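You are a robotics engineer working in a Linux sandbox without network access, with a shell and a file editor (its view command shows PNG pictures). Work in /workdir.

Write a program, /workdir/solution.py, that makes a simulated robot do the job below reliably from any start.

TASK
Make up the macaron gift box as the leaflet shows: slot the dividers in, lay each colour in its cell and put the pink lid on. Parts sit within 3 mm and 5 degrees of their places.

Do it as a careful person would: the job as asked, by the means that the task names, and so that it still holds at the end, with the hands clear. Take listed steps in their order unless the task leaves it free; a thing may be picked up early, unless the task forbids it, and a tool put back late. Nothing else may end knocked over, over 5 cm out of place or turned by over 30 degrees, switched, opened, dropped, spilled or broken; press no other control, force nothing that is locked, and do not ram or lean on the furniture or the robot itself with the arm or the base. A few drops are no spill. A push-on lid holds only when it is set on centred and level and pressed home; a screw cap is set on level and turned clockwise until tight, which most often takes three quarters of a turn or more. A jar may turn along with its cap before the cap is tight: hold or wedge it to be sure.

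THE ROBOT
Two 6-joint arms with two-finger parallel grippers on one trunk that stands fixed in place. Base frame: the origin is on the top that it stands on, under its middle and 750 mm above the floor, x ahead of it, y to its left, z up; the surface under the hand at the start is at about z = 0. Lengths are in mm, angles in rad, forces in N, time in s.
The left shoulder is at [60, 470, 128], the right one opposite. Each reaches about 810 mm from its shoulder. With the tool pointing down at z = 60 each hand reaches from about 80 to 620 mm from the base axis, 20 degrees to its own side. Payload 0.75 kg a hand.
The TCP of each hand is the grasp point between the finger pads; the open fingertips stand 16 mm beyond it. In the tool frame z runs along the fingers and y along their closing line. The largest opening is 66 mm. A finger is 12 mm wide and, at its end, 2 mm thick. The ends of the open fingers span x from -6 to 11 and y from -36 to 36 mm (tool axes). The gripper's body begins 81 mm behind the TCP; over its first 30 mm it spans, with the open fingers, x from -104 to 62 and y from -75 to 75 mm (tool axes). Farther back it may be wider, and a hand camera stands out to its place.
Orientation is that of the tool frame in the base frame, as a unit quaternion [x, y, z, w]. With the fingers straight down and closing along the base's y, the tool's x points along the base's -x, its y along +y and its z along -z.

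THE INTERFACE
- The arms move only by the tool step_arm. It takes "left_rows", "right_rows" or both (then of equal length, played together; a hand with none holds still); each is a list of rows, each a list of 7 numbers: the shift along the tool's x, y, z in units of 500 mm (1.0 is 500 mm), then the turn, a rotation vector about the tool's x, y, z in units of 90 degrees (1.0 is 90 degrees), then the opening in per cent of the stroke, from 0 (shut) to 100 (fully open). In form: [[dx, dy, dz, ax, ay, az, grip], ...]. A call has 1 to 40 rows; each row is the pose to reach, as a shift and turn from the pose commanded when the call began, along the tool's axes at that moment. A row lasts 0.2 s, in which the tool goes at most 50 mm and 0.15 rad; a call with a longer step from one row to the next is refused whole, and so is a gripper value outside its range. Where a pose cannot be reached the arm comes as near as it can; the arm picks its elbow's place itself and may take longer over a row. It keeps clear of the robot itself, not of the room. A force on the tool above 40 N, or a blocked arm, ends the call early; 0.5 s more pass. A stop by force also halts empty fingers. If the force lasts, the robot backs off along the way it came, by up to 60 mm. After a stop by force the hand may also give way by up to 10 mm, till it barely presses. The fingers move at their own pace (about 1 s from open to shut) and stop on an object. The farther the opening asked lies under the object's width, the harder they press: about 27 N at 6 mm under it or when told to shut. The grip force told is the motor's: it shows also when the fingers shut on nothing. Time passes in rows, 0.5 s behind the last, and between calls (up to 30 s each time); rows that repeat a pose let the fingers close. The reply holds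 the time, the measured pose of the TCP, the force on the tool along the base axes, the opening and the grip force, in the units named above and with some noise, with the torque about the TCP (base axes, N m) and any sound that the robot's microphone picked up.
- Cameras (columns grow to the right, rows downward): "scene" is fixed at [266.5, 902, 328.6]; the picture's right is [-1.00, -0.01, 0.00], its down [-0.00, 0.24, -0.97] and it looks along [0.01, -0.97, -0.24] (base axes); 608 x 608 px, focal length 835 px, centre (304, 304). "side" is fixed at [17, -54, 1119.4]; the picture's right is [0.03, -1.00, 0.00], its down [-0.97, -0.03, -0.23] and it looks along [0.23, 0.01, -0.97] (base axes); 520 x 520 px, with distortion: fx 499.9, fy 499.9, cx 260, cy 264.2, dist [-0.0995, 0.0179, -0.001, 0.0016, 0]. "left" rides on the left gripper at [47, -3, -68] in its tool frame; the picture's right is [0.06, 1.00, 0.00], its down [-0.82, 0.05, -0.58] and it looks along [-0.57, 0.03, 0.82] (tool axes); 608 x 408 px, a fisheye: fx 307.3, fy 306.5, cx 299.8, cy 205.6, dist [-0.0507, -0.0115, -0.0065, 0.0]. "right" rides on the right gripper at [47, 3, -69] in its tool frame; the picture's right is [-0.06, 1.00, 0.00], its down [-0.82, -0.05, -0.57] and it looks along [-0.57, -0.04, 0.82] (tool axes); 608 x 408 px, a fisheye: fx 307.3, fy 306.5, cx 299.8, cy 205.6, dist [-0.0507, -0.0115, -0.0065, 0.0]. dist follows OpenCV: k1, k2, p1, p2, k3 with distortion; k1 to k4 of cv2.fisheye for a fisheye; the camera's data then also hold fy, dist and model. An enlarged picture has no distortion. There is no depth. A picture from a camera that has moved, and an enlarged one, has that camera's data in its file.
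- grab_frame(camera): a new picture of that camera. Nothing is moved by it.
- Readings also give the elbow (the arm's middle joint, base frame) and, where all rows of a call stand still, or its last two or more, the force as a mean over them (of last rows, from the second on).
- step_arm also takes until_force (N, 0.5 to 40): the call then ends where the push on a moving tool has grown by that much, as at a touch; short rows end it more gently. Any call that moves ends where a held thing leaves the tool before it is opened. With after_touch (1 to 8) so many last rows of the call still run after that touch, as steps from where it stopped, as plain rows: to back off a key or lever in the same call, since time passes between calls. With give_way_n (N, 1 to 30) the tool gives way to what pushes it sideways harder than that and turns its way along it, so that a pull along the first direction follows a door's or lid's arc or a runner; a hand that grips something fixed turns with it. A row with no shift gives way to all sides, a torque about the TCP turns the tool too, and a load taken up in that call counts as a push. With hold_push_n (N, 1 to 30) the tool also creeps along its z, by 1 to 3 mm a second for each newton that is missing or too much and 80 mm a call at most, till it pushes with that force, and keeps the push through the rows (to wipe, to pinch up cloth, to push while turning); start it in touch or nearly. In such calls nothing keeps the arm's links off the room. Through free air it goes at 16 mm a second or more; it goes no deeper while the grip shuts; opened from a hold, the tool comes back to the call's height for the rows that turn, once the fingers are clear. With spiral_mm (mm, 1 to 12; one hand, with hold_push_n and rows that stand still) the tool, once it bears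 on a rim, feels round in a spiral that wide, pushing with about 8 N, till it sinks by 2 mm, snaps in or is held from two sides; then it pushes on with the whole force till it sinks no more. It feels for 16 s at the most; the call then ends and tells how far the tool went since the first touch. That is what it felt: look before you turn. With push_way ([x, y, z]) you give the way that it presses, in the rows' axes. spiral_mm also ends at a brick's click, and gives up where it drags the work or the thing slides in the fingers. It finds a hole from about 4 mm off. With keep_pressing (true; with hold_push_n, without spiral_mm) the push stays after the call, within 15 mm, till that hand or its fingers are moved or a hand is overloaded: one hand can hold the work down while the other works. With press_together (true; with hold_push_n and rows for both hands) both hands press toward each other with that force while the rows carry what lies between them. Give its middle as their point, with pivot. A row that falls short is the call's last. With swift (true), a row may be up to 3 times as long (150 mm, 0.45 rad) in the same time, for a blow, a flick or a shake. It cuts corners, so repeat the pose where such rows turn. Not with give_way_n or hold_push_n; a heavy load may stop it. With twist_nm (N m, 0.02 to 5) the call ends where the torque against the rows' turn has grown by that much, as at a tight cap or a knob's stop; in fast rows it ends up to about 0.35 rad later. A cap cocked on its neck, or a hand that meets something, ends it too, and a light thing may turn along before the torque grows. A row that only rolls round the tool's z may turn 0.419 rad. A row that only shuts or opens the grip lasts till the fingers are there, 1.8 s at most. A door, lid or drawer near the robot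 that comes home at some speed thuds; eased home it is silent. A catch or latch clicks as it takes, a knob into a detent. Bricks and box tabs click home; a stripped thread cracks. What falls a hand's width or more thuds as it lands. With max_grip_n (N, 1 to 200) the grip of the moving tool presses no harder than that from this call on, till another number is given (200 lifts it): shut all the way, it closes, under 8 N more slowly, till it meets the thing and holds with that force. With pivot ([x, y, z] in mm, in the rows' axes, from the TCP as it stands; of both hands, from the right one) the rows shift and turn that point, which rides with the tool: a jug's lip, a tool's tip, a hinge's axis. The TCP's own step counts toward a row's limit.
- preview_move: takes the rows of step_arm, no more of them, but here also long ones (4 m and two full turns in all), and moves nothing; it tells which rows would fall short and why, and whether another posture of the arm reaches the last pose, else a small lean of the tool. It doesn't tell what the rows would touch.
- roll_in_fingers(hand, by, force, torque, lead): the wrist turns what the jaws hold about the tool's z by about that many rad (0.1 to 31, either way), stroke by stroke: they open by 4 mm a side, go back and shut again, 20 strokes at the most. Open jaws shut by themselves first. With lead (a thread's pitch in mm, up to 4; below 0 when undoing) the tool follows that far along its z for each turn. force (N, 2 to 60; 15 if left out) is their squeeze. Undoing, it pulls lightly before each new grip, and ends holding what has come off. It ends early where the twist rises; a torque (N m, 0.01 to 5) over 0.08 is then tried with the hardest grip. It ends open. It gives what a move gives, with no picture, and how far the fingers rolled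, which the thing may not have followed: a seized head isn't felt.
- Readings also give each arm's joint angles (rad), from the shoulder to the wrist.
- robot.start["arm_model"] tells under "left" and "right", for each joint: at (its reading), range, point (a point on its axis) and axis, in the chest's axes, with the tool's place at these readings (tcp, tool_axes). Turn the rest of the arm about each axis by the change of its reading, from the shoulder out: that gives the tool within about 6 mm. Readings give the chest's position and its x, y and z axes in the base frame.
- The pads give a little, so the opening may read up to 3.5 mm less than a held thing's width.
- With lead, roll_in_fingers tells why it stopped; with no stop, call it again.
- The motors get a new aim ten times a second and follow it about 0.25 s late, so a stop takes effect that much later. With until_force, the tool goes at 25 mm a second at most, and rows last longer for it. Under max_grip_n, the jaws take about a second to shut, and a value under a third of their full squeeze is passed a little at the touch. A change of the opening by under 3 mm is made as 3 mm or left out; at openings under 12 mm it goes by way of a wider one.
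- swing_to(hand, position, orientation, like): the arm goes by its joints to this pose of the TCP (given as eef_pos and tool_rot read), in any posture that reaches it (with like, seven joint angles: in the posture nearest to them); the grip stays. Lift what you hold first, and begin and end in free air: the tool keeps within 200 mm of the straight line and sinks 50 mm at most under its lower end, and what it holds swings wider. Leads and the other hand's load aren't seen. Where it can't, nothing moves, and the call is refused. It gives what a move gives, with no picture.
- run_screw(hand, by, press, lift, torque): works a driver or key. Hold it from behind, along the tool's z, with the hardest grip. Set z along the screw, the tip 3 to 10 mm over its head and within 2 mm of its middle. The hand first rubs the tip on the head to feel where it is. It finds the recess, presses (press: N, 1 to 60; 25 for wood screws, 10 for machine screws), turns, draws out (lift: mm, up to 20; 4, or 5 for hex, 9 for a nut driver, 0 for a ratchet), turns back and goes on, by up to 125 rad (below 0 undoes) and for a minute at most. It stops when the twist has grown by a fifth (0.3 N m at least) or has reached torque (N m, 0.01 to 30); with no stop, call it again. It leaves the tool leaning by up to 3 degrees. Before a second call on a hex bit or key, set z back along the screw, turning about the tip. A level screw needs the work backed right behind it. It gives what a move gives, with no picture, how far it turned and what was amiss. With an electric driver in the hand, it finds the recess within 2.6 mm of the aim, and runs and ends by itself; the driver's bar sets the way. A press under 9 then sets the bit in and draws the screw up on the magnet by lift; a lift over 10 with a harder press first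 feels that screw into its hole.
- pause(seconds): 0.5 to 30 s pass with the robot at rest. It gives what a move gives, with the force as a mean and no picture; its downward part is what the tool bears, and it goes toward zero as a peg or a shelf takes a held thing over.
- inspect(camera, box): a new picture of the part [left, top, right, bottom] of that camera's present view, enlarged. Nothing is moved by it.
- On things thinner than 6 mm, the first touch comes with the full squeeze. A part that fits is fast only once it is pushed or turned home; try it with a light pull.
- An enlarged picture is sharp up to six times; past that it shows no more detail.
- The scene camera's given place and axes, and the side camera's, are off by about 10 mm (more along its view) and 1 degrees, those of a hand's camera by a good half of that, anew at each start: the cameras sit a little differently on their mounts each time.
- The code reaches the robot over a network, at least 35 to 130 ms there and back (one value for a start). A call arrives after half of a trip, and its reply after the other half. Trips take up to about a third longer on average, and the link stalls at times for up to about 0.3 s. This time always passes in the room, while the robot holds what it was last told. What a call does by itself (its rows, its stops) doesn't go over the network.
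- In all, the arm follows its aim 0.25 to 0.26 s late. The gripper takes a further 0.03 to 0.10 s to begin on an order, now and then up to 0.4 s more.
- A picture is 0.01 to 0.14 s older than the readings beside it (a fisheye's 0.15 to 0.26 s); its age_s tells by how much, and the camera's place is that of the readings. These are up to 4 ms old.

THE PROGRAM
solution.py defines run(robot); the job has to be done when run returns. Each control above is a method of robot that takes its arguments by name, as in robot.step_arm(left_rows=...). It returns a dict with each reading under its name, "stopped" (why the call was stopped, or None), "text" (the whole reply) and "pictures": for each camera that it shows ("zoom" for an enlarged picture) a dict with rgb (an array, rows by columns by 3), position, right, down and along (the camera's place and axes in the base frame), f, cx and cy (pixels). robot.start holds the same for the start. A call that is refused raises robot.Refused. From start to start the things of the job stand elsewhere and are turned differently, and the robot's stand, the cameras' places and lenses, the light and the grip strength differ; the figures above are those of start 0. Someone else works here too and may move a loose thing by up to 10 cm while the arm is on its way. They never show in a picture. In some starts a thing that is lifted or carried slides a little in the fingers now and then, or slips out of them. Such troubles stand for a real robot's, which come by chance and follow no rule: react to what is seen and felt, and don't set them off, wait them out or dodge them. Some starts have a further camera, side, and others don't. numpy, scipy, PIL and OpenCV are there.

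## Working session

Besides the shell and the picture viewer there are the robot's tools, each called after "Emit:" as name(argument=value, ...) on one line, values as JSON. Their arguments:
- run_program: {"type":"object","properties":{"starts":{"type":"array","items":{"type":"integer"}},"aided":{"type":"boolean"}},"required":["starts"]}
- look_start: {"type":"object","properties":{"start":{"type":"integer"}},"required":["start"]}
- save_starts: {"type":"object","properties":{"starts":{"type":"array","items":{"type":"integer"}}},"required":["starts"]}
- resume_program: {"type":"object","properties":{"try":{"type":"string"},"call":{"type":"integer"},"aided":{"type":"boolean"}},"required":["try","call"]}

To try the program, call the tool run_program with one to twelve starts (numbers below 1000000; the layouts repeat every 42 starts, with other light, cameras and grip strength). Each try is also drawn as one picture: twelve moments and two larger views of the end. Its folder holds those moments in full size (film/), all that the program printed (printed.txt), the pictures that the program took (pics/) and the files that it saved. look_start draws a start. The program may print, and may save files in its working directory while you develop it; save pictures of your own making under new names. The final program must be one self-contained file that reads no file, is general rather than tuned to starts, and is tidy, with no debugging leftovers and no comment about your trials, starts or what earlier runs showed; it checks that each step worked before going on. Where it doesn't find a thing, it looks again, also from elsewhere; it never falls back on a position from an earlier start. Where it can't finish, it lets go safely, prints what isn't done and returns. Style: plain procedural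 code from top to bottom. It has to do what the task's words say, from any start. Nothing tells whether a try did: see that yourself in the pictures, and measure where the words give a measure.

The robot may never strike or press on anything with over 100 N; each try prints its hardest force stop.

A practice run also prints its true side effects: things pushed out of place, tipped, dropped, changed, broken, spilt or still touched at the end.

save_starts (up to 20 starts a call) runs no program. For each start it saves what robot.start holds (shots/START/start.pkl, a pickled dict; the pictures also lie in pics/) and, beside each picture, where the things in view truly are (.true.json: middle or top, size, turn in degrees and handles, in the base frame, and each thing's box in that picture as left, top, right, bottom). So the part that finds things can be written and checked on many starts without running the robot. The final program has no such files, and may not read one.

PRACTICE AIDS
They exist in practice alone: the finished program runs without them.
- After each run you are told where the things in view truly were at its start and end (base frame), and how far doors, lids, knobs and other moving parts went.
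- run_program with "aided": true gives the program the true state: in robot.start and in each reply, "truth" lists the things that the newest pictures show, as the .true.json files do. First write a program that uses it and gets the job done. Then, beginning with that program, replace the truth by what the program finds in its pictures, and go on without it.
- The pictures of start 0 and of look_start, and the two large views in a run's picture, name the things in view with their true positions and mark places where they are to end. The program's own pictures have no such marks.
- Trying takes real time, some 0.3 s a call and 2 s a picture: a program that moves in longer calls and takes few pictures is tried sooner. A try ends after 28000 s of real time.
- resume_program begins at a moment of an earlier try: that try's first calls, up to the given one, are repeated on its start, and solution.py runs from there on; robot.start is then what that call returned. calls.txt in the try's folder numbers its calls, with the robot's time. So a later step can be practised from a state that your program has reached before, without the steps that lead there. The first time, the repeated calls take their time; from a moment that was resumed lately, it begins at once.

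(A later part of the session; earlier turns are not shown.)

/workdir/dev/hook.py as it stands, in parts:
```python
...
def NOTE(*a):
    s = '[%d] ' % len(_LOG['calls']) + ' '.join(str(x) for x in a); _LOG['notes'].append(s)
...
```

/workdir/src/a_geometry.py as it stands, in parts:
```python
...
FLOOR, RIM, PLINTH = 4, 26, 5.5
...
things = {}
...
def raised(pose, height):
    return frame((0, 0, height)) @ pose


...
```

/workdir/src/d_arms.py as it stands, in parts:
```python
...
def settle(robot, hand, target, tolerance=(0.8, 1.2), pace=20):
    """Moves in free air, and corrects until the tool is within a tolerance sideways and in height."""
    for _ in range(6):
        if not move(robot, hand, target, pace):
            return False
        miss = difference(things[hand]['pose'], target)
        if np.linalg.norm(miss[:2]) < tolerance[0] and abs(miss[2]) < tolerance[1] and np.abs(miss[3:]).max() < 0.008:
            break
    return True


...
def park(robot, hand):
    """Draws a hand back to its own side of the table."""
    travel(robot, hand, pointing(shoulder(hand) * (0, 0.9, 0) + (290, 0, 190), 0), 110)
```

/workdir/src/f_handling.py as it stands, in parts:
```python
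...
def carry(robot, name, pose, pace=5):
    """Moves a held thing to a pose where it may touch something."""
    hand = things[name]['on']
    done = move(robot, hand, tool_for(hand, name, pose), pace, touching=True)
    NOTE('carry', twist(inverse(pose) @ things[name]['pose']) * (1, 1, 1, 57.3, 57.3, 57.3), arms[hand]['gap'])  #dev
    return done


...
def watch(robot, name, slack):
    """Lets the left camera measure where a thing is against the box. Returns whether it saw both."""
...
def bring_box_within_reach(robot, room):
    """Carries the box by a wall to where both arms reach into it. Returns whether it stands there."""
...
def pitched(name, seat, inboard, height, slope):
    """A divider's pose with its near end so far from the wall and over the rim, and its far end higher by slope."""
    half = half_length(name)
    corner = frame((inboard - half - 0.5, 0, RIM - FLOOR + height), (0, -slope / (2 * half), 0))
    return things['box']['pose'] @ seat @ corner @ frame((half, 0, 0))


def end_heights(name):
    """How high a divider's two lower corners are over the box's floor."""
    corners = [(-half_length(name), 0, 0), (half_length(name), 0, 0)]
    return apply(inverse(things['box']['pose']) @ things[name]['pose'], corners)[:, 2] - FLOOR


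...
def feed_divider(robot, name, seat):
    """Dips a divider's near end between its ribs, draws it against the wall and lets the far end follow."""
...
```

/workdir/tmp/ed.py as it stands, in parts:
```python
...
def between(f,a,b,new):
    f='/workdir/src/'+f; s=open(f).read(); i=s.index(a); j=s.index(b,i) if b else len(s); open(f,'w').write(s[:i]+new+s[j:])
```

```bash
cd /workdir && cat src/e_finding.py src/z_run.py dev/hook.py dev/build.sh
```

```text
# ---------------------------------------------------------------- finding things

RESTING = (10, 10, 2, 0.01, 0.01, 0.08)
UNSURE = (25, 25, 25, 0.08, 0.08, 0.15)
GRID = np.stack(np.meshgrid(np.arange(0, 780, 4), np.arange(-700, 700, 4), indexing='ij'), -1)


def as_view(hand, picture):
    """A picture with its camera's true pose, and with its colours as shares of the table's."""
    arm = arms[hand]
    return dict(picture, hand=hand, angles=arm['angles'], pose=things[hand]['pose'] @ arm['mount'],
                image=picture['rgb'] / arm['white'])


def take_view(robot, hand):
    return as_view(hand, robot.grab_frame(camera=hand)['pictures'][hand])


def enlarged_view(robot, hand, point, radius):
    """An enlarged picture of the room round a point."""
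    lens = robot.start['pictures'][hand]
    seen = apply(inverse(things[hand]['pose'] @ arms[hand]['mount']), point)
    half = min(200, radius * lens['f'] / np.linalg.norm(seen))
    middle = np.clip(project(lens, seen)[0], half, np.array(lens['rgb'].shape[1::-1]) - half)
    part = [int(value) for value in np.r_[middle - half, middle + half]]
    return as_view(hand, robot.inspect(camera=hand, box=part)['pictures']['zoom'])


def find_mount(hand, view):
    """Finds how a camera truly sits on its hand from where it sees the fingertips."""
    tool, best = things[hand]['pose'], (None, 0)
    for shift in ((0, 0), (8, 0), (-8, 0), (0, 8), (0, -8), (8, 8), (-8, -8), (8, -8), (-8, 8)):
        if best[1] < 0.8:
            trial = fit(view, hand, (8, 8, 8, 0.015, 0.015, 0.015), tool @ frame(shift + (0,)))
            best = max(best, trial, key=lambda result: result[1])
    if best[1] > 0.6:
        arms[hand]['mount'] = inverse(best[0]) @ view['pose']
    return best[1] > 0.6


def viewpoint(hand, point, heading=None, distance=190, lean=0):
    """A tool pose from which the camera sees a point just short of the fingertips.

    The tool leans outward by the given angle, and by more where it would not reach otherwise.
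    """
    outward = bearing(hand, point)
    heading = outward if heading is None else heading
    for back in range(0, 300, 50):
        for angle in np.arange(lean, 1, 0.1):
            aim = upright(point, outward) @ frame(turn=(0, -angle, 0)) @ upright((0, 0, 0), heading - outward)
            target = aim @ frame((22 - 0.36 * distance, 0, distance), (0, np.pi, 0))
            target[:3, 3] -= back * upright((0, 0, 0), outward)[:3, 0]
            if posture(hand, target) is not None:
                return target
    return things[hand]['pose']


def sweep(robot, hand):
    """Pictures of a hand's side of the table."""
    views = []
    for ahead in (180, 330, 480, 610):
        travel(robot, hand, viewpoint(hand, (ahead, 0.45 * shoulder(hand)[1], 0), 0, 300))
        views.append(take_view(robot, hand))
    return views


def from_above(view, height):
    """The colours that a picture shows at the points of the grid, and how steeply it sees them (0: not at all)."""
    hand = view['hand']
    camera = true_tool(hand, view['angles'])[0] @ arms[hand]['mount']
    points = np.c_[GRID.reshape(-1, 2), np.full(GRID.size // 2, height)]
    steep = (camera[2, 3] - height) / np.linalg.norm(points - camera[:3, 3], axis=1)
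    seen = apply(inverse(camera), points)
    pixels = project(view, seen)
    clear = in_picture(view, pixels) & (steep > 0.5)
    for foot in ((0, 0, 0), shoulder('left'), shoulder('right')):
        clear &= np.linalg.norm((points - foot)[:, :2], axis=1) > 100
    to_camera = inverse(things[hand]['pose'] @ arms[hand]['mount'])
    scene = [(things[name]['shape'], to_camera @ things[name]['pose']) for name in family(hand)]
    clear[clear] = cast(scene, seen[clear] / np.linalg.norm(seen[clear], axis=1)[:, None])[2] < 0
    colours = cv2.remap(cv2.GaussianBlur(view['image'], (0, 0), 1), pixels.reshape(GRID.shape).astype(np.float32),
                        None, cv2.INTER_LINEAR)
    return colours, (steep * clear).reshape(GRID.shape[:2])


def mosaic(views, height):
    """The table from above, each spot from the picture that sees it most steeply, and which spots are seen."""
    colours, steep = map(np.array, zip(*(from_above(view, height) for view in views)))
    return np.take_along_axis(colours, steep.argmax(0)[None, ..., None], 0)[0], steep.max(0) > 0


def rectangle(half, heading, hole=(-1, -1)):
    """A filter that takes the mean over a turned rectangle of the grid, less a hole in it."""
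    span = np.arange(-36, 37) * 4
    x, y = np.meshgrid(span, span, indexing='ij')
    along = np.abs(x * np.cos(heading) + y * np.sin(heading))
    across = np.abs(y * np.cos(heading) - x * np.sin(heading))
    inside = (along <= half[0]) & (across <= half[1]) & ((along > hole[0]) | (across > hole[1]))
    return (inside / inside.sum()).astype(np.float32)


def peaks(scores, least, apart):
    """The grid indices of the highest scores that lie some mm apart, best first."""
    scores, found = scores.copy(), []
    while scores.max() > least and len(found) < 6:
        found.append(np.unravel_index(scores.argmax(), scores.shape))
        scores[np.linalg.norm(GRID - GRID[found[-1]], axis=2) < apart] = -np.inf
    return found


def candidates(views, name):
    """The likeliest poses of a thing in some pictures, by its colours and outline from above."""
    if 'macaron' in name:
        colours, seen = mosaic(views, 19)
        like = (likeness(colours, things[name]['shape']['materials'][0]) * seen).astype(np.float32)
        disc = cv2.filter2D(like, -1, rectangle((13, 13), 0))
        scores = disc - cv2.filter2D(like, -1, rectangle((34, 34), 0, (26, 26)))
        return [frame((*GRID[peak], 4)) for peak in peaks(scores, 0.25, 34)]
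    half, hole, materials, height = {'box': ((102, 52), (-1, -1), (CARD, GOLD, BLUE, BEIGE, RED, ORANGE), 13),
                                     'lid': ((106, 56), (88, 38), (PINK, WINE), 22),
                                     'rack': ((65, 62), (-1, -1), (SLATE, GOLD), 8)}[name]
    colours, seen = mosaic(views, height)
    like = np.where(seen, np.max([likeness(colours, material) for material in materials], 0), 0.25)
    table = np.where(seen, likeness(colours, TABLE), 0.5)
    headings = np.arange(0, np.pi, np.pi / 36)
    scores = np.array([cv2.filter2D(like, -1, rectangle(half, heading, hole))
                       * cv2.filter2D(table, -1, rectangle(np.add(half, 24), heading, np.add(half, 8)))
                       for heading in headings])
    return [upright((*GRID[peak], 0), headings[scores[:, peak[0], peak[1]].argmax()])
            for peak in peaks(scores.max(0), 0.15, 80)[:3]]


def nearest_turn(pose, old, turns):
    """The pose of a thing that looks the same so many times a turn, turned to lie nearest to its old one."""
    step = 2 * np.pi / turns
    return pose @ upright((0, 0, 0), step * np.round(wrap(heading_of(old) - heading_of(pose)) / step))


def search(view, name, slack):
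    """Looks for a thing anywhere near the middle of a picture. Returns its pose and the share of its edges."""
    old, best = things[name]['pose'], (None, 0)
    for start in candidates([view], name)[:2]:
        start = nearest_turn(start, old, 2)
        for turn in (0, np.pi / 2, np.pi, -np.pi / 2) if name == 'rack' else (0,):
            best = max(best, fit(view, name, slack, start @ upright((0, 0, 0), turn)), key=lambda result: result[1])
        if best[1] > 0.75:
            break
    return best


def look(robot, hand, name, slack=RESTING):
    """Takes a picture and notes where a thing stands in it. Returns whether it was found."""
    view, thing = take_view(robot, hand), things[name]
    expected = upright(thing['pose'][:3, 3] * (1, 1, 0), heading_of(thing['pose']))
    pose, share = fit(view, name, slack, expected)
    if share < 0.7 or name == 'rack' and slack is UNSURE:
        pose, share = max((pose, share), search(view, name, np.maximum(slack, (15, 15, 0, 0, 0, 0.1))),
                          key=lambda result: result[1])
    if share < 0.5:
        return False
    if slack is RESTING and np.linalg.norm(pose[:2, 3] - expected[:2, 3]) > 8:
        thing['touches'] += 1
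    place(name, pose)
    sightings.append(dict(hand=hand, angles=view['angles'], spot=(name, thing['touches']),
                          seen=inverse(view['pose']) @ pose))
    return True


def refine(view, name, slack, least=0.55):
    """Corrects a thing's pose from a picture that should show it. Returns whether it is about there."""
    pose, share = fit(view, name, slack)
    NOTE('refine', view['hand'], name, round(share, 2), twist(inverse(things[name]['pose']) @ pose) * (1, 1, 1, 57.3, 57.3, 57.3))  #dev
    if share > least:
        place(name, pose)
    return share > least


def calibrate():
    """Finds the errors of the arms under which the sightings agree and show the things flat on the table."""
    spread = np.tile(np.r_[0.02, 0.02, 0.02, 0.05, 0.05, 0.05, [0.015] * 4, 1, 1, 1, [0.005] * 3], len(HANDS))
    spots = {sighting['spot'] for sighting in sightings}
    groups = [[sighting['spot'] == spot for sighting in sightings] for spot in spots]

    def misfits(shares):
        errors = dict(zip(HANDS, np.split(shares * spread, len(HANDS))))
        poses = np.array([true_tool(sighting['hand'], sighting['angles'], errors[sighting['hand']])[0]
                          @ arms[sighting['hand']]['mount'] @ sighting['seen'] for sighting in sightings])
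        parts = [shares, poses[:, 2, 3], 200 * poses[:, 2, :2].ravel()]
        for group in groups:
            headings = np.arctan2(poses[group, 1, 0], poses[group, 0, 0])
            flat = np.c_[poses[group, :2, 3], 150 * wrap(2 * (headings - headings[0]))]
            parts.append((flat - flat.mean(0)).ravel())
        return np.concatenate(parts)

    result = least_squares(misfits, np.concatenate([arms[hand]['errors'] for hand in HANDS]) / spread,
                           loss='soft_l1', f_scale=2, max_nfev=15)
    for hand, errors in zip(HANDS, np.split(result.x * spread, len(HANDS))):
        arms[hand]['errors'] = errors
        note_hand(hand)
    for sighting in sightings:
        name, touches = sighting['spot']
        if touches == things[name]['touches']:
            place(name, true_tool(sighting['hand'], sighting['angles'])[0] @ arms[sighting['hand']]['mount']
                  @ sighting['seen'])
    NOTE('calibrated', len(sightings), np.sqrt(np.mean(result.fun[32:] ** 2)).round(2), np.abs(result.fun[32:]).max().round(1))  #dev


def find(robot, hand, name, slack=RESTING, views=None):
    """Looks at a thing from above. If it isn't there, looks over the table for it and tries again."""
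    spots = [things[name]['pose']] if views is None else candidates(views, name)
    for attempt in range(2):
        for pose in spots:
            place(name, nearest_turn(pose, things[name]['pose'], 2))
            across = heading_of(pose) + np.pi / 2
            outward = bearing(hand, pose[:3, 3])
            heading = outward + wrap(2 * (across - outward)) / 2 + attempt * 0.8
            travel(robot, hand, viewpoint(hand, pose[:3, 3], heading))
            if look(robot, hand, name, slack):
                return True
        if attempt == 0:
            spots = candidates(sweep(robot, hand), name)
    return False


def survey(robot, hand, names):
    """Finds the named things, and looks at them from several sides to calibrate the arm.

    Returns the pictures of the hand's side of the table, or None if a thing isn't there.
    """
    views = sweep(robot, hand)
    arms[hand]['white'] = table_colour(views)
    for view in views:
        view['image'] = view['rgb'] / arms[hand]['white']
    if not any(find_mount(hand, take_view(robot, hand)) for _ in range(2)):
        return None
    for name in names:
        first = name == names[0]
        if not find(robot, hand, name, UNSURE, None if things[name]['pose'][2, 3] > -100 else views):
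            print(f'The {name} is not to be seen.')
            return None
        calibrate()
        for turn, distance, lean in ((1.4, 150, 0), (-1.4, 160, 0.1), (0, 150, 0.4))[:3 if first else 1]:
            point = things[name]['pose'][:3, 3]
            travel(robot, hand, viewpoint(hand, point, bearing(hand, point) + turn, distance, lean))
            look(robot, hand, name, UNSURE)
        calibrate()
    return views



def set_up(robot):
    """Starts afresh, with the things that are yet to be found far under the table."""
    for store in (arms, things, sightings):
        store.clear()
    for hand in HANDS:
        set_up_arm(robot, hand)
    unseen = frame((0, 0, -1000))
    add_thing('box', box_shape(), unseen)
    add_thing('lid', lid_shape(), unseen)
    add_thing('rack', rack_shape(), unseen)
    add_thing('long divider', divider_shape(98.5, [-50, 0, 50], True), unseen @ frame((0, 48, 8)), 'rack')
    for number in (1, 2, 3):
        add_thing(f'short divider {number}', divider_shape(48.5, [0], False), unseen @ frame((0, 48 - 32 * number, 8)), 'rack')


def run(robot):
    set_up(robot)
    park(robot, 'left')
    views = survey(robot, 'right', ['box', 'rack', 'lid'])
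    park(robot, 'right')
    views += survey(robot, 'left', ['box'])
    room = free_room(views)
    print(bring_box_within_reach(robot, room))
    for name in SEATS:
        if not slot_in(robot, name):
            print('failed', name)
            return
    park(robot, 'right')
    taken = []
    for cell in PLAN:
        if not lay_macaron(robot, cell, views, taken):
            print('failed', cell)
            return
    print(put_lid_on(robot))
    park(robot, 'left')
    park(robot, 'right')


# ---- development harness
import pickle as _pk, time as _time, copy as _copy, traceback as _tb
np.set_printoptions(precision=2, suppress=True, linewidth=200)
_LOG = dict(calls=[], notes=[], fits=[], errs=[], keep={})
def NOTE(*a):
    s = '[%d] ' % len(_LOG['calls']) + ' '.join(str(x) for x in a); _LOG['notes'].append(s)
def KEEP(**k): pass
def ERR(hand, goal, touching, distance):
    a = arms[hand]; _LOG['errs'].append((len(_LOG['calls']), hand, distance, difference(things[hand]['pose'], true_tool(hand, goal)[0]), goal - a['angles'], touching))
def TRACE(view, name, samples, scores, r, share, change):
    _LOG['fits'].append((len(_LOG['calls']), name, dict(pixels=samples['pixels'].astype(np.float32), normals=samples['normals'].astype(np.float32)), scores.astype(np.float16), r.astype(np.float16), share, change))
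class _Proxy:
    def __init__(s, robot): s._r = robot; s.start = robot.start; s.Refused = robot.Refused; _LOG['start'] = robot.start
    def __getattr__(s, n):
        def call(**k):
            try: r = getattr(s._r, n)(**k)
            except Exception as e:
                _LOG['calls'].append((n, k, {'refused': str(e)}, {})); raise
            _LOG['calls'].append((n, k, r, {a: (t['pose'].copy(), t['on']) for a, t in things.items()})); return r
        return call
_run = run
def run(robot):
    t0 = _time.process_time()
    try: _run(_Proxy(robot))
    except Exception: NOTE(_tb.format_exc()); print('CRASH', _tb.format_exc()[-600:])
    NOTE('cpu', round(_time.process_time() - t0)); _LOG['arms'] = arms; _LOG['sightings'] = sightings
    _LOG['things'] = {a: (t['pose'].copy(), t['on']) for a, t in things.items()}
    _pk.dump(_LOG, open('log.pkl', 'wb'))
    open('notes.txt', 'w').write('\n'.join(_LOG['notes']) + '\n')
#!/bin/bash
cd /workdir
if [ "$1" = final ]; then cat src/*.py | grep -v '#dev$' > solution.py; else cat src/*.py dev/hook.py > solution.py; fi
python3 -m py_compile solution.py && wc -l solution.py
```

```bash
cd /workdir && cat src/f_handling.py
```

```text
# ---------------------------------------------------------------- taking and setting down

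HALF_TURNS = (upright((0, 0, 0), 0), upright((0, 0, 0), np.pi))


def tool_for(hand, name, pose):
    """The tool pose that brings a held thing to a pose."""
    return pose @ inverse(things[name]['pose']) @ things[hand]['pose']


def hover(robot, hand, name, grip, sight):
    """Brings the open hand over a grip on a thing, and follows the thing until it is seen right there."""
    arms[hand]['opening'] = FULL_GAP
    for _ in range(3):
        target = things[name]['pose'] @ grip
        if not travel(robot, hand, raised(target, 55), 70) or not sight():
            return False
        if np.abs(difference(target, things[name]['pose'] @ grip) * (1, 1, 1, 100, 100, 100)).max() < 12:
            return True
    return False


def pinch(hand, name, grip):
    """Notes that a thing is held, square between the pads."""
    miss = twist(inverse(things[hand]['pose']) @ things[name]['pose'] @ grip) * (1, 0, 1, 0, 1, 0)
    place(name, things[hand]['pose'] @ frame(miss[:3], miss[3:]) @ inverse(grip))
    things[name].update(on=hand, touches=things[name]['touches'] + 1)


def take(robot, hand, name, grip, opening, force, width):
    """Comes down to a grip on a thing and shuts the fingers. Returns whether they hold it."""
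    target = things[name]['pose'] @ grip
    arms[hand]['opening'] = opening
    if not move(robot, hand, raised(target, 20), 20):
        return False
    move(robot, hand, target, 8, touching=True)
    if abs(things[hand]['pose'][2, 3] - target[2, 3]) < 5:
        settle(robot, hand, target, (1.2, 1), 8)
        gap = set_fingers(robot, hand, 0, force)
        NOTE('take', name, gap, twist(inverse(things[hand]['pose']) @ target)[:3])  #dev
        if width[0] < gap < width[1]:
            pinch(hand, name, grip)
            return True
        set_fingers(robot, hand, opening)
    rise(robot, hand, 70)
    return False


def carry(robot, name, pose, pace=5):
    """Moves a held thing to a pose where it may touch something."""
    hand = things[name]['on']
    done = move(robot, hand, tool_for(hand, name, pose), pace, touching=True)
    NOTE('carry', twist(inverse(pose) @ things[name]['pose']) * (1, 1, 1, 57.3, 57.3, 57.3), arms[hand]['gap'])  #dev
    return done


def let_go(robot, name, opening, on=None):
    """Opens the fingers a little and lifts them clear."""
    hand = things[name]['on']
    things[name]['on'] = on
    set_fingers(robot, hand, opening)
    rise(robot, hand, apply(things[hand]['pose'], FINGERTIP)[2] + 25, 10)
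    arms[hand]['opening'] = FULL_GAP
    rise(robot, hand, 85)


def clearance(tool, other):
    """The room between two hands."""
    low, high = np.array((-135, -78, -200)), np.array((70, 78, -50))
    points = np.stack(np.meshgrid(*np.linspace(low, high, 5).T), -1).reshape(-1, 3)
    points = apply(inverse(other) @ tool, np.r_[points, [(0, 36, 16), (0, -36, 16)]])
    return np.linalg.norm(points - np.clip(points, low, high), axis=1).min()


def post_watcher(robot, work):
    """Puts the left hand where it sees the box from a corner, clear of the right hand's working poses."""
    box = things['box']['pose']
    options = []
    for corner in (0.6, 0.85, np.pi - 0.85, np.pi - 0.6):
        for turn in HALF_TURNS:
            for distance in (240, 280, 320):
                aim = box @ turn @ upright((0, 0, 0), corner)
                options.append([pointing(apply(aim, (-distance, 0, 90)), heading_of(aim), 0.3)])

    def cost(option):
        room = min(clearance(option[0], tool) for tool in work)
        return max(0, 50 - room) + np.linalg.norm((option[0] - box)[:3, 3]) / 100

    choice = easiest('left', options, cost)
    arms['left']['opening'] = FULL_GAP
    return choice is not None and travel(robot, 'left', choice[0], 100)


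def watch(robot, name, slack):
    """Lets the left camera measure where a thing is against the box. Returns whether it saw both."""
    view = enlarged_view(robot, 'left', apply(things['box']['pose'], (0, 0, 25)), 130)
    box, share = fit(view, 'box', (12, 12, 12, 0.03, 0.03, 0.04))
    NOTE('watch box', round(share, 2), difference(things['box']['pose'], box) * (1, 1, 1, 57.3, 57.3, 57.3))  #dev
    if share < 0.55:
        return False
    change = things['box']['pose'] @ inverse(box)
    place('left', change @ things['left']['pose'])
    return refine(dict(view, pose=change @ view['pose']), name, slack)


# ---------------------------------------------------------------- the box

def stretch(box):
    """How far the arms have to reach to fill a box that stands at a pose, or inf if it is too near the trunk."""
    cells = apply(box, [cell + (0,) for cell in PLAN])
    slots = apply(box, [(-50, 0, 0), (50, 0, 0)])
    if np.linalg.norm(cells[:, :2], axis=1).min() < 125:
        return np.inf
    return max(np.linalg.norm((cells - shoulder('left'))[:, :2], axis=1).max(),
               np.linalg.norm((slots - shoulder('right'))[:, :2], axis=1).max() + 25)


def free_room(views):
    """For each point of the grid, how far it is from the nearest thing other than the box."""
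    colours, seen = mosaic(views, 13)
    within = apply(inverse(things['box']['pose']), np.dstack([GRID, 0 * seen]))
    taken = seen & (likeness(colours, TABLE) < 0.2) & np.any(np.abs(within[..., :2]) > (130, 80), 2)
    taken = cv2.morphologyEx(taken.astype(np.uint8), cv2.MORPH_OPEN, np.ones((3, 3)))
    return 4 * cv2.distanceTransform(1 - taken, cv2.DIST_L2, 5)


def places_for_box(room):
    """Free places where both arms reach the box, the best first."""
    now = things['box']['pose']
    footprint = [(x, y, 0) for x in np.linspace(-106, 106, 9) for y in np.linspace(-56, 56, 5)]
    rated = []
    for x in range(190, 330, 10):
        for y in range(-60, 100, 10):
            for heading in np.arange(0, np.pi, np.pi / 12):
                pose = nearest_turn(upright((x, y, 0), heading), now, 2)
                free = room[tuple(((apply(pose, footprint)[:, :2] - GRID[0, 0]) / 4).round().astype(int).T)].min()
                if free > 10 and stretch(pose) < 555:
                    way = np.abs(difference(now, pose)) @ (0.01, 0.01, 0, 0, 0, 2)
                    rated.append((max(stretch(pose), 535) + max(0, 30 - free) + max(0, 225 - x) / 2 + way, pose))
    return [pose for _, pose in sorted(rated, key=lambda entry: entry[0])]


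def pinches(box):
    """Tool poses on the long walls of a box, beside the cells that are still empty."""
    empty = [cell for cell in PLAN if things.get(f'macaron {cell}', dict(on=None))['on'] != 'box']
    return [box @ pointing((x, 50.5 * np.sign(y), RIM - 13), heading) for x, y in empty for heading in (0, np.pi)]


def plan_box_move(room):
    """A hand, its grip on the box and a better place for the box, or None."""
    now = things['box']['pose']
    for goal in places_for_box(room)[:20:4]:
        for hand in sorted(HANDS, key=lambda hand: np.linalg.norm(now[:3, 3] - shoulder(hand))):
            options = [[raised(start, 55), raised(end, 55)] for turn in HALF_TURNS
                       for start, end in zip(pinches(now), pinches(goal @ turn))]
            choice = easiest(hand, options, lambda option: abs((inverse(now) @ option[0])[0, 3]) / 20)
            if choice is not None:
                grip = inverse(now) @ raised(choice[0], -55)
                return hand, grip, raised(choice[1], -55) @ inverse(grip)
    return None


def bring_box_within_reach(robot, room):
    """Carries the box by a wall to where both arms reach into it. Returns whether it stands there."""
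    for _ in range(3):
        if stretch(things['box']['pose']) < 562:
            return True
        plan = plan_box_move(room)
        if plan is None:
            return False
        hand, grip, goal = plan
        NOTE('box move', hand, things['box']['pose'][:3, 3], goal[:3, 3], np.degrees(heading_of(goal)).round(), stretch(goal))  #dev
        park(robot, HANDS[1 - HANDS.index(hand)])
        if (hover(robot, hand, 'box', grip, lambda: look(robot, hand, 'box'))
                and take(robot, hand, 'box', grip, 22, 200, (0.7, 5))):
            rise(robot, hand, 55, 10)
            carry(robot, 'box', raised(goal, 42), 20)
            carry(robot, 'box', raised(goal, -1), 8)
            let_go(robot, 'box', 22)
        if not find(robot, hand, 'box'):
            return False
    return stretch(things['box']['pose']) < 562


# ---------------------------------------------------------------- the dividers

SEATS = {'long divider': upright((0, 0, FLOOR), 0), 'short divider 1': upright((0, 0, FLOOR), np.pi / 2),
         'short divider 2': upright((50, 0, FLOOR), np.pi / 2), 'short divider 3': upright((-50, 0, FLOOR), np.pi / 2)}
DIVIDER_GRIP = pointing((-22, 0, DIVIDER_HEIGHT - 11), 0)


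def half_length(name):
    return things[name]['shape']['edges'][..., 0].max()


def pitched(name, seat, inboard, height, slope):
    """A divider's pose with its near end so far from the wall and over the rim, and its far end higher by slope."""
    half = half_length(name)
    corner = frame((inboard - half - 0.5, 0, RIM - FLOOR + height), (0, -slope / (2 * half), 0))
    return things['box']['pose'] @ seat @ corner @ frame((half, 0, 0))


def end_heights(name):
    """How high a divider's two lower corners are over the box's floor."""
    corners = [(-half_length(name), 0, 0), (half_length(name), 0, 0)]
    return apply(inverse(things['box']['pose']) @ things[name]['pose'], corners)[:, 2] - FLOOR


def see_divider_in_rack(robot, name):
    return look(robot, 'right', 'rack') and refine(take_view(robot, 'right'), name, (3, 0.7, 0.5, 0.02, 0.005, 0.01))


def line_up_divider(robot, name, seat):
    """Holds a divider just over its slot, and measures it there from above and from the side."""
    for _ in range(3):
        move(robot, 'right', tool_for('right', name, pitched(name, seat, 2.3, 7, 14)), 15)
        pinch('right', name, DIVIDER_GRIP)
        if not (refine(take_view(robot, 'right'), 'box', (2, 2, 1, 0.005, 0.005, 0.015))
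                and watch(robot, name, (5, 0.3, 5, 0.005, 0.08, 0.003))):
            return False
        miss = twist(inverse(pitched(name, seat, 2.3, 7, 14)) @ things[name]['pose'])
        if np.abs(miss * (1, 1, 1, 50, 100, 100)).max() < 3:
            return True
    return False


def feed_divider(robot, name, seat):
    """Dips a divider's near end between its ribs, draws it against the wall and lets the far end follow."""
    loose = (5, 0.7, 5, 0.01, 0.08, 0.01)
    carry(robot, name, pitched(name, seat, 2.3, -7, 14))
    if end_heights(name)[0] > DIVIDER_HEIGHT - 4:
        return False
    carry(robot, name, pitched(name, seat, -1.5, -7, 14))
    carry(robot, name, pitched(name, seat, -2.5, -9, 0))
    if not watch(robot, name, loose) or end_heights(name).max() > DIVIDER_HEIGHT - 4:
        return False
    for depth in (1.5, 5):
        carry(robot, name, raised(things['box']['pose'] @ seat, -depth))
        if watch(robot, name, loose) and end_heights(name).max() < 1.5:
            return True
    return False


def slot_in(robot, name):
    seats = [SEATS[name] @ turn for turn in HALF_TURNS]
    works = [[pitched(name, seat, 2.3, 30, 14) @ DIVIDER_GRIP] for seat in seats]
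    work = easiest('right', works)
    seat = seats[work is works[1]]
    post_watcher(robot, work)
    grips = [[raised(things[name]['pose'] @ turn @ DIVIDER_GRIP, 55), work[0]] for turn in HALF_TURNS]
    place(name, things[name]['pose'] @ HALF_TURNS[easiest('right', grips) is grips[1]])
    if not hover(robot, 'right', name, DIVIDER_GRIP, lambda: see_divider_in_rack(robot, name)):
        return False
    if not take(robot, 'right', name, DIVIDER_GRIP, 20, 200, (0.35, 4)):
        return False
    rise(robot, 'right', 45, 8)
    travel(robot, 'right', tool_for('right', name, pitched(name, seat, 48.5 - half_length(name), 45, 14)))
    look(robot, 'right', 'box')
    for _ in range(4):
        if line_up_divider(robot, name, seat) and feed_divider(robot, name, seat):
            break
        NOTE('again', end_heights(name))  #dev
        rise(robot, 'right', 55, 8)
    let_go(robot, name, 14)
    watch(robot, name, (2, 0.5, 4, 0.01, 0.04, 0.005))
    NOTE('left at', end_heights(name))  #dev
    if end_heights(name).max() > 2:
        return False
    place(name, things['box']['pose'] @ seat)
    things[name]['on'] = 'box'
    return look(robot, 'right', 'box')


# ---------------------------------------------------------------- the macarons

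MACARON_GRIP = pointing((0, 0, MACARON_HEIGHT - 10), 0)


def in_box(point):
    return np.all(np.abs(apply(inverse(things['box']['pose']), point)[:2]) < (102, 52))


def see_macaron(robot, name):
    view = take_view(robot, 'left')
    slack = (8, 8, 2, 0.001, 0.001, 0.001)
    if refine(view, name, slack, 0.5):
        return True
    for pose in candidates([view], name)[:2]:
        place(name, upright(pose[:3, 3], heading_of(things[name]['pose'])))
        if not in_box(pose[:3, 3]) and refine(view, name, slack, 0.5):
            return True
    return False


def lay_macaron(robot, cell, views, taken):
    name = f'macaron {cell}'
    add_thing(name, macaron_shape(PLAN[cell]), frame())
    seats = [upright(cell + (FLOOR,), heading) for heading in np.pi / 4 * np.arange(1, 8, 2)]
    works = [[raised(things['box']['pose'] @ seat @ MACARON_GRIP, 60)] for seat in seats]
    work = easiest('left', works)
    seat = seats[[option is work for option in works].index(True)]
    spots = [pose[:3, 3] for pose in candidates(views, name)
             if all(np.linalg.norm(pose[:3, 3] - spot) > 25 for spot in taken)]
    NOTE('macaron', cell, PLAN[cell], np.array(spots).tolist())  #dev
    grips = [[raised(upright(spots[0], heading) @ MACARON_GRIP, 55), work[0]] for heading in np.arange(0, 6.2, 0.26)]
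    place(name, raised(easiest('left', grips)[0], -55) @ inverse(MACARON_GRIP))
    taken.append(spots[0])
    if not hover(robot, 'left', name, MACARON_GRIP, lambda: see_macaron(robot, name)):
        return False
    if not take(robot, 'left', name, MACARON_GRIP, 56, 3, (33, 43)):
        return False
    rise(robot, 'left', 62, 10)
    travel(robot, 'left', tool_for('left', name, raised(things['box']['pose'] @ seat, 75)), 62, 25)
    look(robot, 'left', 'box')
    move(robot, 'left', tool_for('left', name, raised(things['box']['pose'] @ seat, 31)), 15)
    view = take_view(robot, 'left')
    refine(view, name, (3, 0.5, 3, 0.001, 0.001, 0.001))
    refine(view, 'box', (2, 2, 1, 0.005, 0.005, 0.015))
    carry(robot, name, raised(things['box']['pose'] @ seat, 12))
    settle(robot, 'left', tool_for('left', name, raised(things['box']['pose'] @ seat, 2.5)), (0.7, 1.2), 5)
    refine(take_view(robot, 'left'), 'box', (1, 1, 1, 0.005, 0.005, 0.01))
    NOTE('release', twist(inverse(things['box']['pose'] @ seat) @ things[name]['pose'])[:3])  #dev
    let_go(robot, name, 46, 'box')
    place(name, things['box']['pose'] @ seat)
    view = take_view(robot, 'left')
    refine(view, 'box', RESTING)
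    refine(view, name, (3, 3, 0.3, 0.001, 0.001, 0.001))
    NOTE('lies', apply(inverse(things['box']['pose']), things[name]['pose'][:3, 3]) - (cell + (FLOOR,)))  #dev
    return True


# ---------------------------------------------------------------- the lid

LID_GRIP = pointing((0, 0, LID_HEIGHT + 3.5), np.pi / 2)


def put_lid_on(robot):
    seats = [frame((0, 0, PLINTH)) @ turn for turn in HALF_TURNS]
    works = [[raised(things['box']['pose'] @ seat @ LID_GRIP, 45)] for seat in seats]
    work = easiest('right', works)
    seat = seats[work is works[1]]
    post_watcher(robot, work)
    find(robot, 'right', 'box')
    grips = [[raised(things['lid']['pose'] @ turn @ LID_GRIP, 55), work[0]] for turn in HALF_TURNS]
    place('lid', things['lid']['pose'] @ HALF_TURNS[easiest('right', grips) is grips[1]])
    if not hover(robot, 'right', 'lid', LID_GRIP, lambda: look(robot, 'right', 'lid')):
        return False
    if not take(robot, 'right', 'lid', LID_GRIP, 40, 200, (5, 25)):
        return False
    rise(robot, 'right', 80, 10)
    move(robot, 'right', tool_for('right', 'lid', raised(things['box']['pose'] @ seat, 42)), 25)
    refine(take_view(robot, 'right'), 'lid', (2, 2, 2, 0.02, 0.02, 0.02), 2)
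    for _ in range(2):
        watch(robot, 'lid', (5, 5, 5, 0.04, 0.04, 0.04))
        move(robot, 'right', tool_for('right', 'lid', raised(things['box']['pose'] @ seat, 28)), 10)
        refine(take_view(robot, 'right'), 'box', (2, 2, 1, 0.005, 0.005, 0.015), 2)
    watch(robot, 'lid', (5, 5, 5, 0.04, 0.04, 0.04))
    for height in (12, -2, -10):
        carry(robot, 'lid', raised(things['box']['pose'] @ seat, height))
        watch(robot, 'lid', (5, 5, 5, 0.04, 0.04, 0.04))
        NOTE('lid', twist(inverse(things['box']['pose'] @ seat) @ things['lid']['pose']) * (1, 1, 1, 57.3, 57.3, 57.3))  #dev
    let_go(robot, 'lid', 36)
    watch(robot, 'lid', (5, 5, 5, 0.04, 0.04, 0.04))
    NOTE('lid', twist(inverse(things['box']['pose'] @ seat) @ things['lid']['pose']) * (1, 1, 1, 57.3, 57.3, 57.3))  #dev
    return True
```

View /workdir/start0/pics/000_side.png

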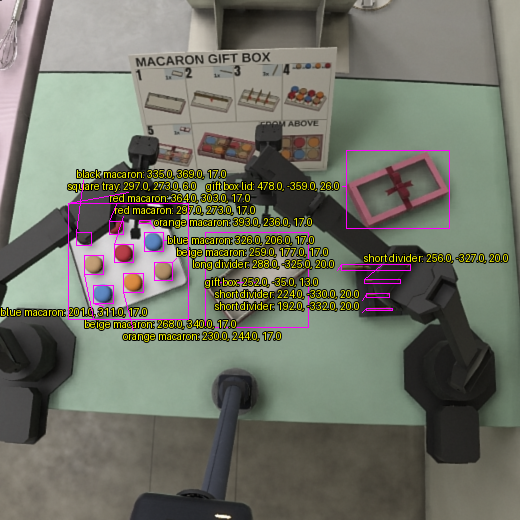

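```bash
cd /workdir && cat tmp/ed.py dev/show.py tmp/r3.py tmp/r2.py; ls runs; cat shots/0/pics/000_side.true.json | head -c 2500
```

```text
def sub(f,a,b):
    f='/workdir/src/'+f; s=open(f).read(); assert s.count(a)==1,(f,a[:60],s.count(a)); open(f,'w').write(s.replace(a,b))
def between(f,a,b,new):
    f='/workdir/src/'+f; s=open(f).read(); i=s.index(a); j=s.index(b,i) if b else len(s); open(f,'w').write(s[:i]+new+s[j:])
#!/usr/bin/env python3
# show.py run [from to] [cols size]: contact sheet of the fits of a run
import sys; sys.path.insert(0,'/workdir/dev'); from lib import *
def log(run): return pickle.load(open(sorted(glob.glob(f'/workdir/runs/*{run}/log.pkl'))[-1],'rb'))
def pic(L,i):
    for j in range(i,0,-1):
        r=L['calls'][j-1][2]
        if r.get('pictures'): return list(r['pictures'].values())[0]
def sheet_fits(L,a,b,cols=4,size=480,only=None):
    ims=[]; F={}
    for f in L['fits']:
        if a<=f[0]<=b and (not only or only in f[1]): F[(f[0],f[1],len(F))]=f
    done={k[0] for k in F}
    for i in range(max(a,1),min(b,len(L['calls']))+1):
        r=L['calls'][i-1][2]
        if r.get('pictures') and i not in done and not only: F[(i,'',0)]=None
    for k in sorted(F,key=lambda k:(k[0],k[2])):
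        f=F[k]; p=pic(L,k[0])
        im=draw(p,*f[1:]) if f else p['rgb'][...,::-1].copy(); cv2.putText(im,str(k[0]),(4,36),0,.6,(0,255,255),2); ims.append(im)
    print(len(ims),'panels'); sheet(ims[:cols*6],cols,size=size)
if __name__=='__main__':
    A=sys.argv; sheet_fits(log(A[1]),int(A[2]),int(A[3]),*(int(v) for v in A[4:6]),*A[6:7])
import sys; sys.path.insert(0,'/workdir/tmp'); from r2 import *
def state(S,L,k):
    for n,(p,on) in L['calls'][k-1][3].items():
        if n not in S.things: S.add_thing(n,S.macaron_shape(S.PLAN[eval(n[8:])]),p)
        S.things[n].update(pose=p,on=on)
    return view_at(S,L,k)
if __name__=='__main__':
  for run,ks in (('013_start1',(121,177,196,237,241)),('013_start0',(114,133))):
    L=log(run); S=restore(load(),L)
    for k in ks:
        v=state(S,L,k)
        kids=[n for n in S.things if 'divider' in n and S.things[n]['on'] in('box',None)]
        for n in kids:
            w=S.inverse(S.things['box']['pose'])@S.things[n]['pose']; S.things[n].update(on='box',pose=S.things['box']['pose']@S.nearest_turn(S.SEATS[n],w,2))
        p,s=S.fit(v,'box',(12,12,12,.03,.03,.04)); S.place('box',p); print(run,k,'box',round(s,2))
        for n in kids:
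            q,s=S.fit(v,n,(1,.05,2,.001,.02,.0005)); print('    ',n,round(s,2),S.twist(S.inverse(S.things[n]['pose'])@q)*(1,1,1,57,57,57))
  sheet([draw(*t,scale=2)[250:900,100:1150] for t in S.traces[-2:]],2)
import sys; sys.path.insert(0,'/workdir/dev'); from show import *
def restore(S,L):
    class R: start=L['start']
    S.set_up(R); S.arms.update(L['arms']); return S
def view_at(S,L,k):
    n,a,r,th=L['calls'][k-1]; hand=a['camera']; p=list(r['pictures'].values())[0]
    for j in range(k,0,-1):
        if 'left_eef_pos' in L['calls'][j-1][2]: S.note_readings(L['calls'][j-1][2]); break
    return S.as_view(hand,p)
if __name__=='__main__':
  for run in ('011*0','011*1','011*5','011*7'):
    L=log(run); S=restore(load(),L)
    S.place('rack',L['things']['rack'][0])
    for k in sorted({f[0] for f in L['fits'] if f[1]=='rack' and f[5]>.4}):
        v=view_at(S,L,k); p,s=S.fit(v,'rack',S.UNSURE); S.place('rack',p); print(run,k,round(s,2),p[:3,3],np.degrees(S.twist(p)[3:]),end=' | ')
        print('flip %.2f'%S.fit(v,'rack',S.UNSURE,p@S.upright((0,0,0),np.pi))[1])
        for n in S.family('rack')[1:]:
            q,s=S.fit(v,n,(3,1.5,.5,.06,.005,.02)); t=S.twist(S.inverse(S.things[n]['pose'])@q); print('     ',n,round(s,2),t[:3],np.degrees(t[3:]))
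003_start0
004_start0
005_start0
006_start0
007_start1
008_start1
009_start2
010_start2
011_start0
011_start1
011_start5
011_start7
012_start0
012_start1
013_start0
013_start1
{"time_s": 0.0, "things": [{"name": "gift box", "centre": [252.0, -35.0, 13.0], "size": [212.0, 112.0, 26.0], "yaw": 130.0, "tilt": 0, "foot_top_z": [0.0, 26.0], "box": [205, 232, 308, 327]}, {"name": "long divider", "centre": [288.0, -325.0, 20.0], "size": [197.0, 2.0, 23.0], "yaw": -86.0, "tilt": 0, "foot_top_z": [8.0, 31.0], "box": [341, 264, 410, 270]}, {"name": "short divider", "centre": [192.0, -332.0, 20.0], "size": [97.0, 2.0, 23.0], "yaw": -86.0, "tilt": 0, "foot_top_z": [8.0, 31.0], "box": [366, 308, 392, 310]}, {"name": "short divider", "centre": [224.0, -330.0, 20.0], "size": [97.0, 2.0, 23.0], "yaw": -86.0, "tilt": 0, "foot_top_z": [8.0, 31.0], "box": [366, 293, 389, 297]}, {"name": "short divider", "centre": [256.0, -327.0, 20.0], "size": [97.0, 2.0, 23.0], "yaw": -86.0, "tilt": 0, "foot_top_z": [8.0, 31.0], "box": [364, 279, 400, 283]}, {"name": "red macaron", "centre": [297.0, 273.0, 17.0], "size": [40.0, 40.0, 26.0], "yaw": -67.0, "tilt": 0, "foot_top_z": [4.0, 30.0], "box": [114, 244, 133, 262]}, {"name": "orange macaron", "centre": [393.0, 236.0, 17.0], "size": [40.0, 40.0, 26.0], "yaw": -30.0, "tilt": 0, "foot_top_z": [4.0, 30.0], "box": [139, 220, 150, 223]}, {"name": "blue macaron", "centre": [201.0, 311.0, 17.0], "size": [40.0, 40.0, 26.0], "yaw": 7.0, "tilt": 0, "foot_top_z": [4.0, 30.0], "box": [93, 285, 113, 303]}, {"name": "beige macaron", "centre": [259.0, 177.0, 17.0], "size": [40.0, 40.0, 26.0], "yaw": 44.0, "tilt": 0, "foot_top_z": [4.0, 30.0], "box": [154, 262, 172, 280]}, {"name": "blue macaron", "centre": [326.0, 206.0, 17.0], "size": [40.0, 40.0, 26.0], "yaw": -56.0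, "tilt": 0, "foot_top_z": [4.0, 30.0], "box": [144, 232, 163, 251]}, {"name": "beige macaron", "centre": [268.0, 340.0, 17.0], "size": [40.0, 40.0, 26.0], "yaw": -19.0, "tilt": 0, "foot_top_z": [4.0, 30.0], "box": [84, 255, 103, 274]}, {"name": "red macaron", "centre": [364.0, 303.0, 17.0], "size": [40.0, 40.0, 26.0], "yaw": 18.0, "tilt": 0, "foot_top_z": [4.0, 30.0], "box": [109, 221, 123, 234]}, {"name": "orange macaron", "centre": [230.0, 244.0, 17.0], "size": [40.0, 40.0, 26.0], "yaw": 55.0, "tilt": 0, "foot_top_z": [4.0, 30.0], "box": [123, 273, 143, 292]}, {"name": "gift box lid", "centre": [478.0, -359.0, 26.0], "size": [212.0, 112.0, 53.0], "yaw": 115.0, "tilt": 0, "foot_top_z": [0.0, 53.0], "box": [346, 150, 449, 228]}, {"name": "square tray", "centre": [297.0, 273.0, 6.0], "size": [236.0, 236.0, 11.0], "yaw": -67.0, "tilt": 0, "foot_top_z": [0.0, 11.
```

```bash
cd /workdir && cat > tmp/e1.py <<'EOF'
import sys; sys.path.insert(0,'/workdir/tmp'); from ed import *
between('f_handling.py','def feed_divider','def slot_in','''def feed_divider(robot, name, seat):
    """Dips a divider's near end between its ribs, draws it against the wall and lets the far end follow."""
    loose = (5, 0.7, 5, 0.01, 0.08, 0.01)
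    carry(robot, name, pitched(name, seat, 2.3, -6, 13))
    if end_heights(name)[0] > RIM - FLOOR - 3:
        return False
    carry(robot, name, pitched(name, seat, -6, -6, 1.5), 1.2)
    if not watch(robot, name, loose) or end_heights(name).max() > RIM - FLOOR - 2:
        return False
    for depth in (1.5, 5):
        carry(robot, name, raised(things['box']['pose'] @ seat, -depth))
        if watch(robot, name, loose) and end_heights(name).max() < 1.5:
            return True
    return False


''')
sub('f_handling.py',"    for _ in range(4):\n        if line_up","    for _ in range(6):\n        if line_up")
sub('f_handling.py','''    watch(robot, name, (2, 0.5, 4, 0.01, 0.04, 0.005))
    NOTE('left at', end_heights(name))  #dev
    if end_heights(name).max() > 2:
        return False
''','''    watch(robot, name, (2, 0.5, 4, 0.01, 0.04, 0.005))
    NOTE('left at', end_heights(name))  #dev
    if end_heights(name).max() > 3:
        return False
''')
sub('z_run.py',"    park(robot, 'right')\n    taken = []","    print(bring_box_within_reach(robot, room))\n    park(robot, 'right')\n    taken = []")
EOF
python3 tmp/e1.py && dev/build.sh
```

```text
1340 solution.py
```

Emit:
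run_program(starts=[0,1])

```text
start 0: the program ran to its end; ended at 354 s after 193 calls; force stops 0; side effects: none; picture: runs/014_start0/film.png
truly, at the start (base frame, mm): gift box middle [252.0, -35.0, 13.0], turned 130.0 degrees; long divider middle [288.0, -325.0, 20.0], turned -86.0 degrees; short divider middle [192.0, -332.0, 20.0], turned -86.0 degrees; short divider middle [224.0, -330.0, 20.0], turned -86.0 degrees; short divider middle [256.0, -327.0, 20.0], turned -86.0 degrees; red macaron middle [297.0, 273.0, 17.0], turned -67.0 degrees; orange macaron middle [393.0, 236.0, 17.0], turned -30.0 degrees; blue macaron middle [201.0, 311.0, 17.0], turned 7.0 degrees; beige macaron middle [259.0, 177.0, 17.0], turned 44.0 degrees; blue macaron middle [326.0, 206.0, 17.0], turned -56.0 degrees; beige macaron middle [268.0, 340.0, 17.0], turned -19.0 degrees; red macaron middle [364.0, 303.0, 17.0], turned 18.0 degrees; orange macaron middle [230.0, 244.0, 17.0], turned 55.0 degrees; gift box lid middle [478.0, -359.0, 26.0], turned 115.0 degrees; square tray middle [297.0, 273.0, 6.0], turned -67.0 degrees; black macaron middle [335.0, 369.0, 17.0], turned -67.0 degrees
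truly, at the end (base frame, mm): gift box middle [248.0, -34.0, 13.0], turned -172.0 degrees; long divider middle [248.0, -34.0, 16.0], turned 8.0 degrees; short divider middle [193.0, -332.0, 20.0], turned -86.0 degrees; short divider middle [297.0, -27.0, 16.0], turned -82.0 degrees; short divider middle [247.0, -34.0, 16.0], turned -82.0 degrees; red macaron middle [297.0, 273.0, 17.0], turned -67.0 degrees; orange macaron middle [393.0, 236.0, 17.0], turned -30.0 degrees; blue macaron middle [201.0, 311.0, 17.0], turned 7.0 degrees; beige macaron middle [259.0, 177.0, 17.0], turned 44.0 degrees; blue macaron middle [326.0, 206.0, 17.0], turned -56.0 degrees; beige macaron middle [268.0, 340.0, 17.0], turned -19.0 degrees; red macaron middle [364.0, 303.0, 17.0], turned 18.0 degrees; orange macaron middle [230.0, 244.0, 17.0], turned 55.0 degrees; gift box lid middle [478.0, -359.0, 26.0], turned 115.0 degrees; square tray middle [297.0, 273.0, 6.0], turned -67.0 degrees; black macaron middle [335.0, 369.0, 17.0], turned -67.0 degrees
True
failed short divider 2

start 1: the program ran to its end; ended at 456 s after 256 calls; force stops 0; side effects: none; picture: runs/014_start1/film.png
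truly, at the start (base frame, mm): gift box middle [445.0, -43.0, 13.0], turned 111.0 degrees; long divider middle [316.0, -350.0, 20.0], turned -80.0 degrees; short divider middle [221.0, -367.0, 20.0], turned -80.0 degrees; short divider middle [253.0, -362.0, 20.0], turned -80.0 degrees; short divider middle [284.0, -356.0, 20.0], turned -80.0 degrees; red macaron middle [303.0, 245.0, 17.0], turned -95.0 degrees; orange macaron middle [370.0, 167.0, 17.0], turned -58.0 degrees; blue macaron middle [237.0, 324.0, 17.0], turned -21.0 degrees; beige macaron middle [225.0, 178.0, 17.0], turned 16.0 degrees; blue macaron middle [298.0, 173.0, 17.0], turned -84.0 degrees; beige macaron middle [309.0, 318.0, 17.0], turned -47.0 degrees; red macaron middle [376.0, 240.0, 17.0], turned -10.0 degrees; orange macaron middle [231.0, 251.0, 17.0], turned 27.0 degrees; gift box lid middle [450.0, -351.0, 26.0], turned -80.0 degrees; square tray middle [303.0, 245.0, 6.0], turned -95.0 degrees; black macaron middle [382.0, 312.0, 17.0], turned -95.0 degrees
truly, at the end (base frame, mm): gift box middle [223.0, -10.0, 13.0], turned -165.0 degrees; long divider middle [223.0, -10.0, 16.0], turned 15.0 degrees; short divider middle [175.0, -23.0, 16.0], turned -75.0 degrees; short divider middle [271.0, 3.0, 16.0], turned -74.0 degrees; short divider middle [223.0, -10.0, 16.0], turned -75.0 degrees; red macaron middle [303.0, 245.0, 17.0], turned -95.0 degrees; orange macaron middle [370.0, 167.0, 17.0], turned -58.0 degrees; blue macaron middle [144.0, -7.0, 17.0], turned -63.0 degrees; beige macaron middle [226.0, 178.0, 17.0], turned 17.0 degrees; blue macaron middle [298.0, 173.0, 17.0], turned -84.0 degrees; beige macaron middle [309.0, 318.0, 17.0], turned -47.0 degrees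; red macaron middle [376.0, 240.0, 17.0], turned -10.0 degrees; orange macaron middle [231.0, 251.0, 17.0], turned 27.0 degrees; gift box lid middle [450.0, -351.0, 26.0], turned -80.0 degrees; square tray middle [303.0, 245.0, 6.0], turned -95.0 degrees; divider rack middle [271.0, -358.0, 8.0], turned -80.0 degrees
True
True
failed (-25, 25)
```

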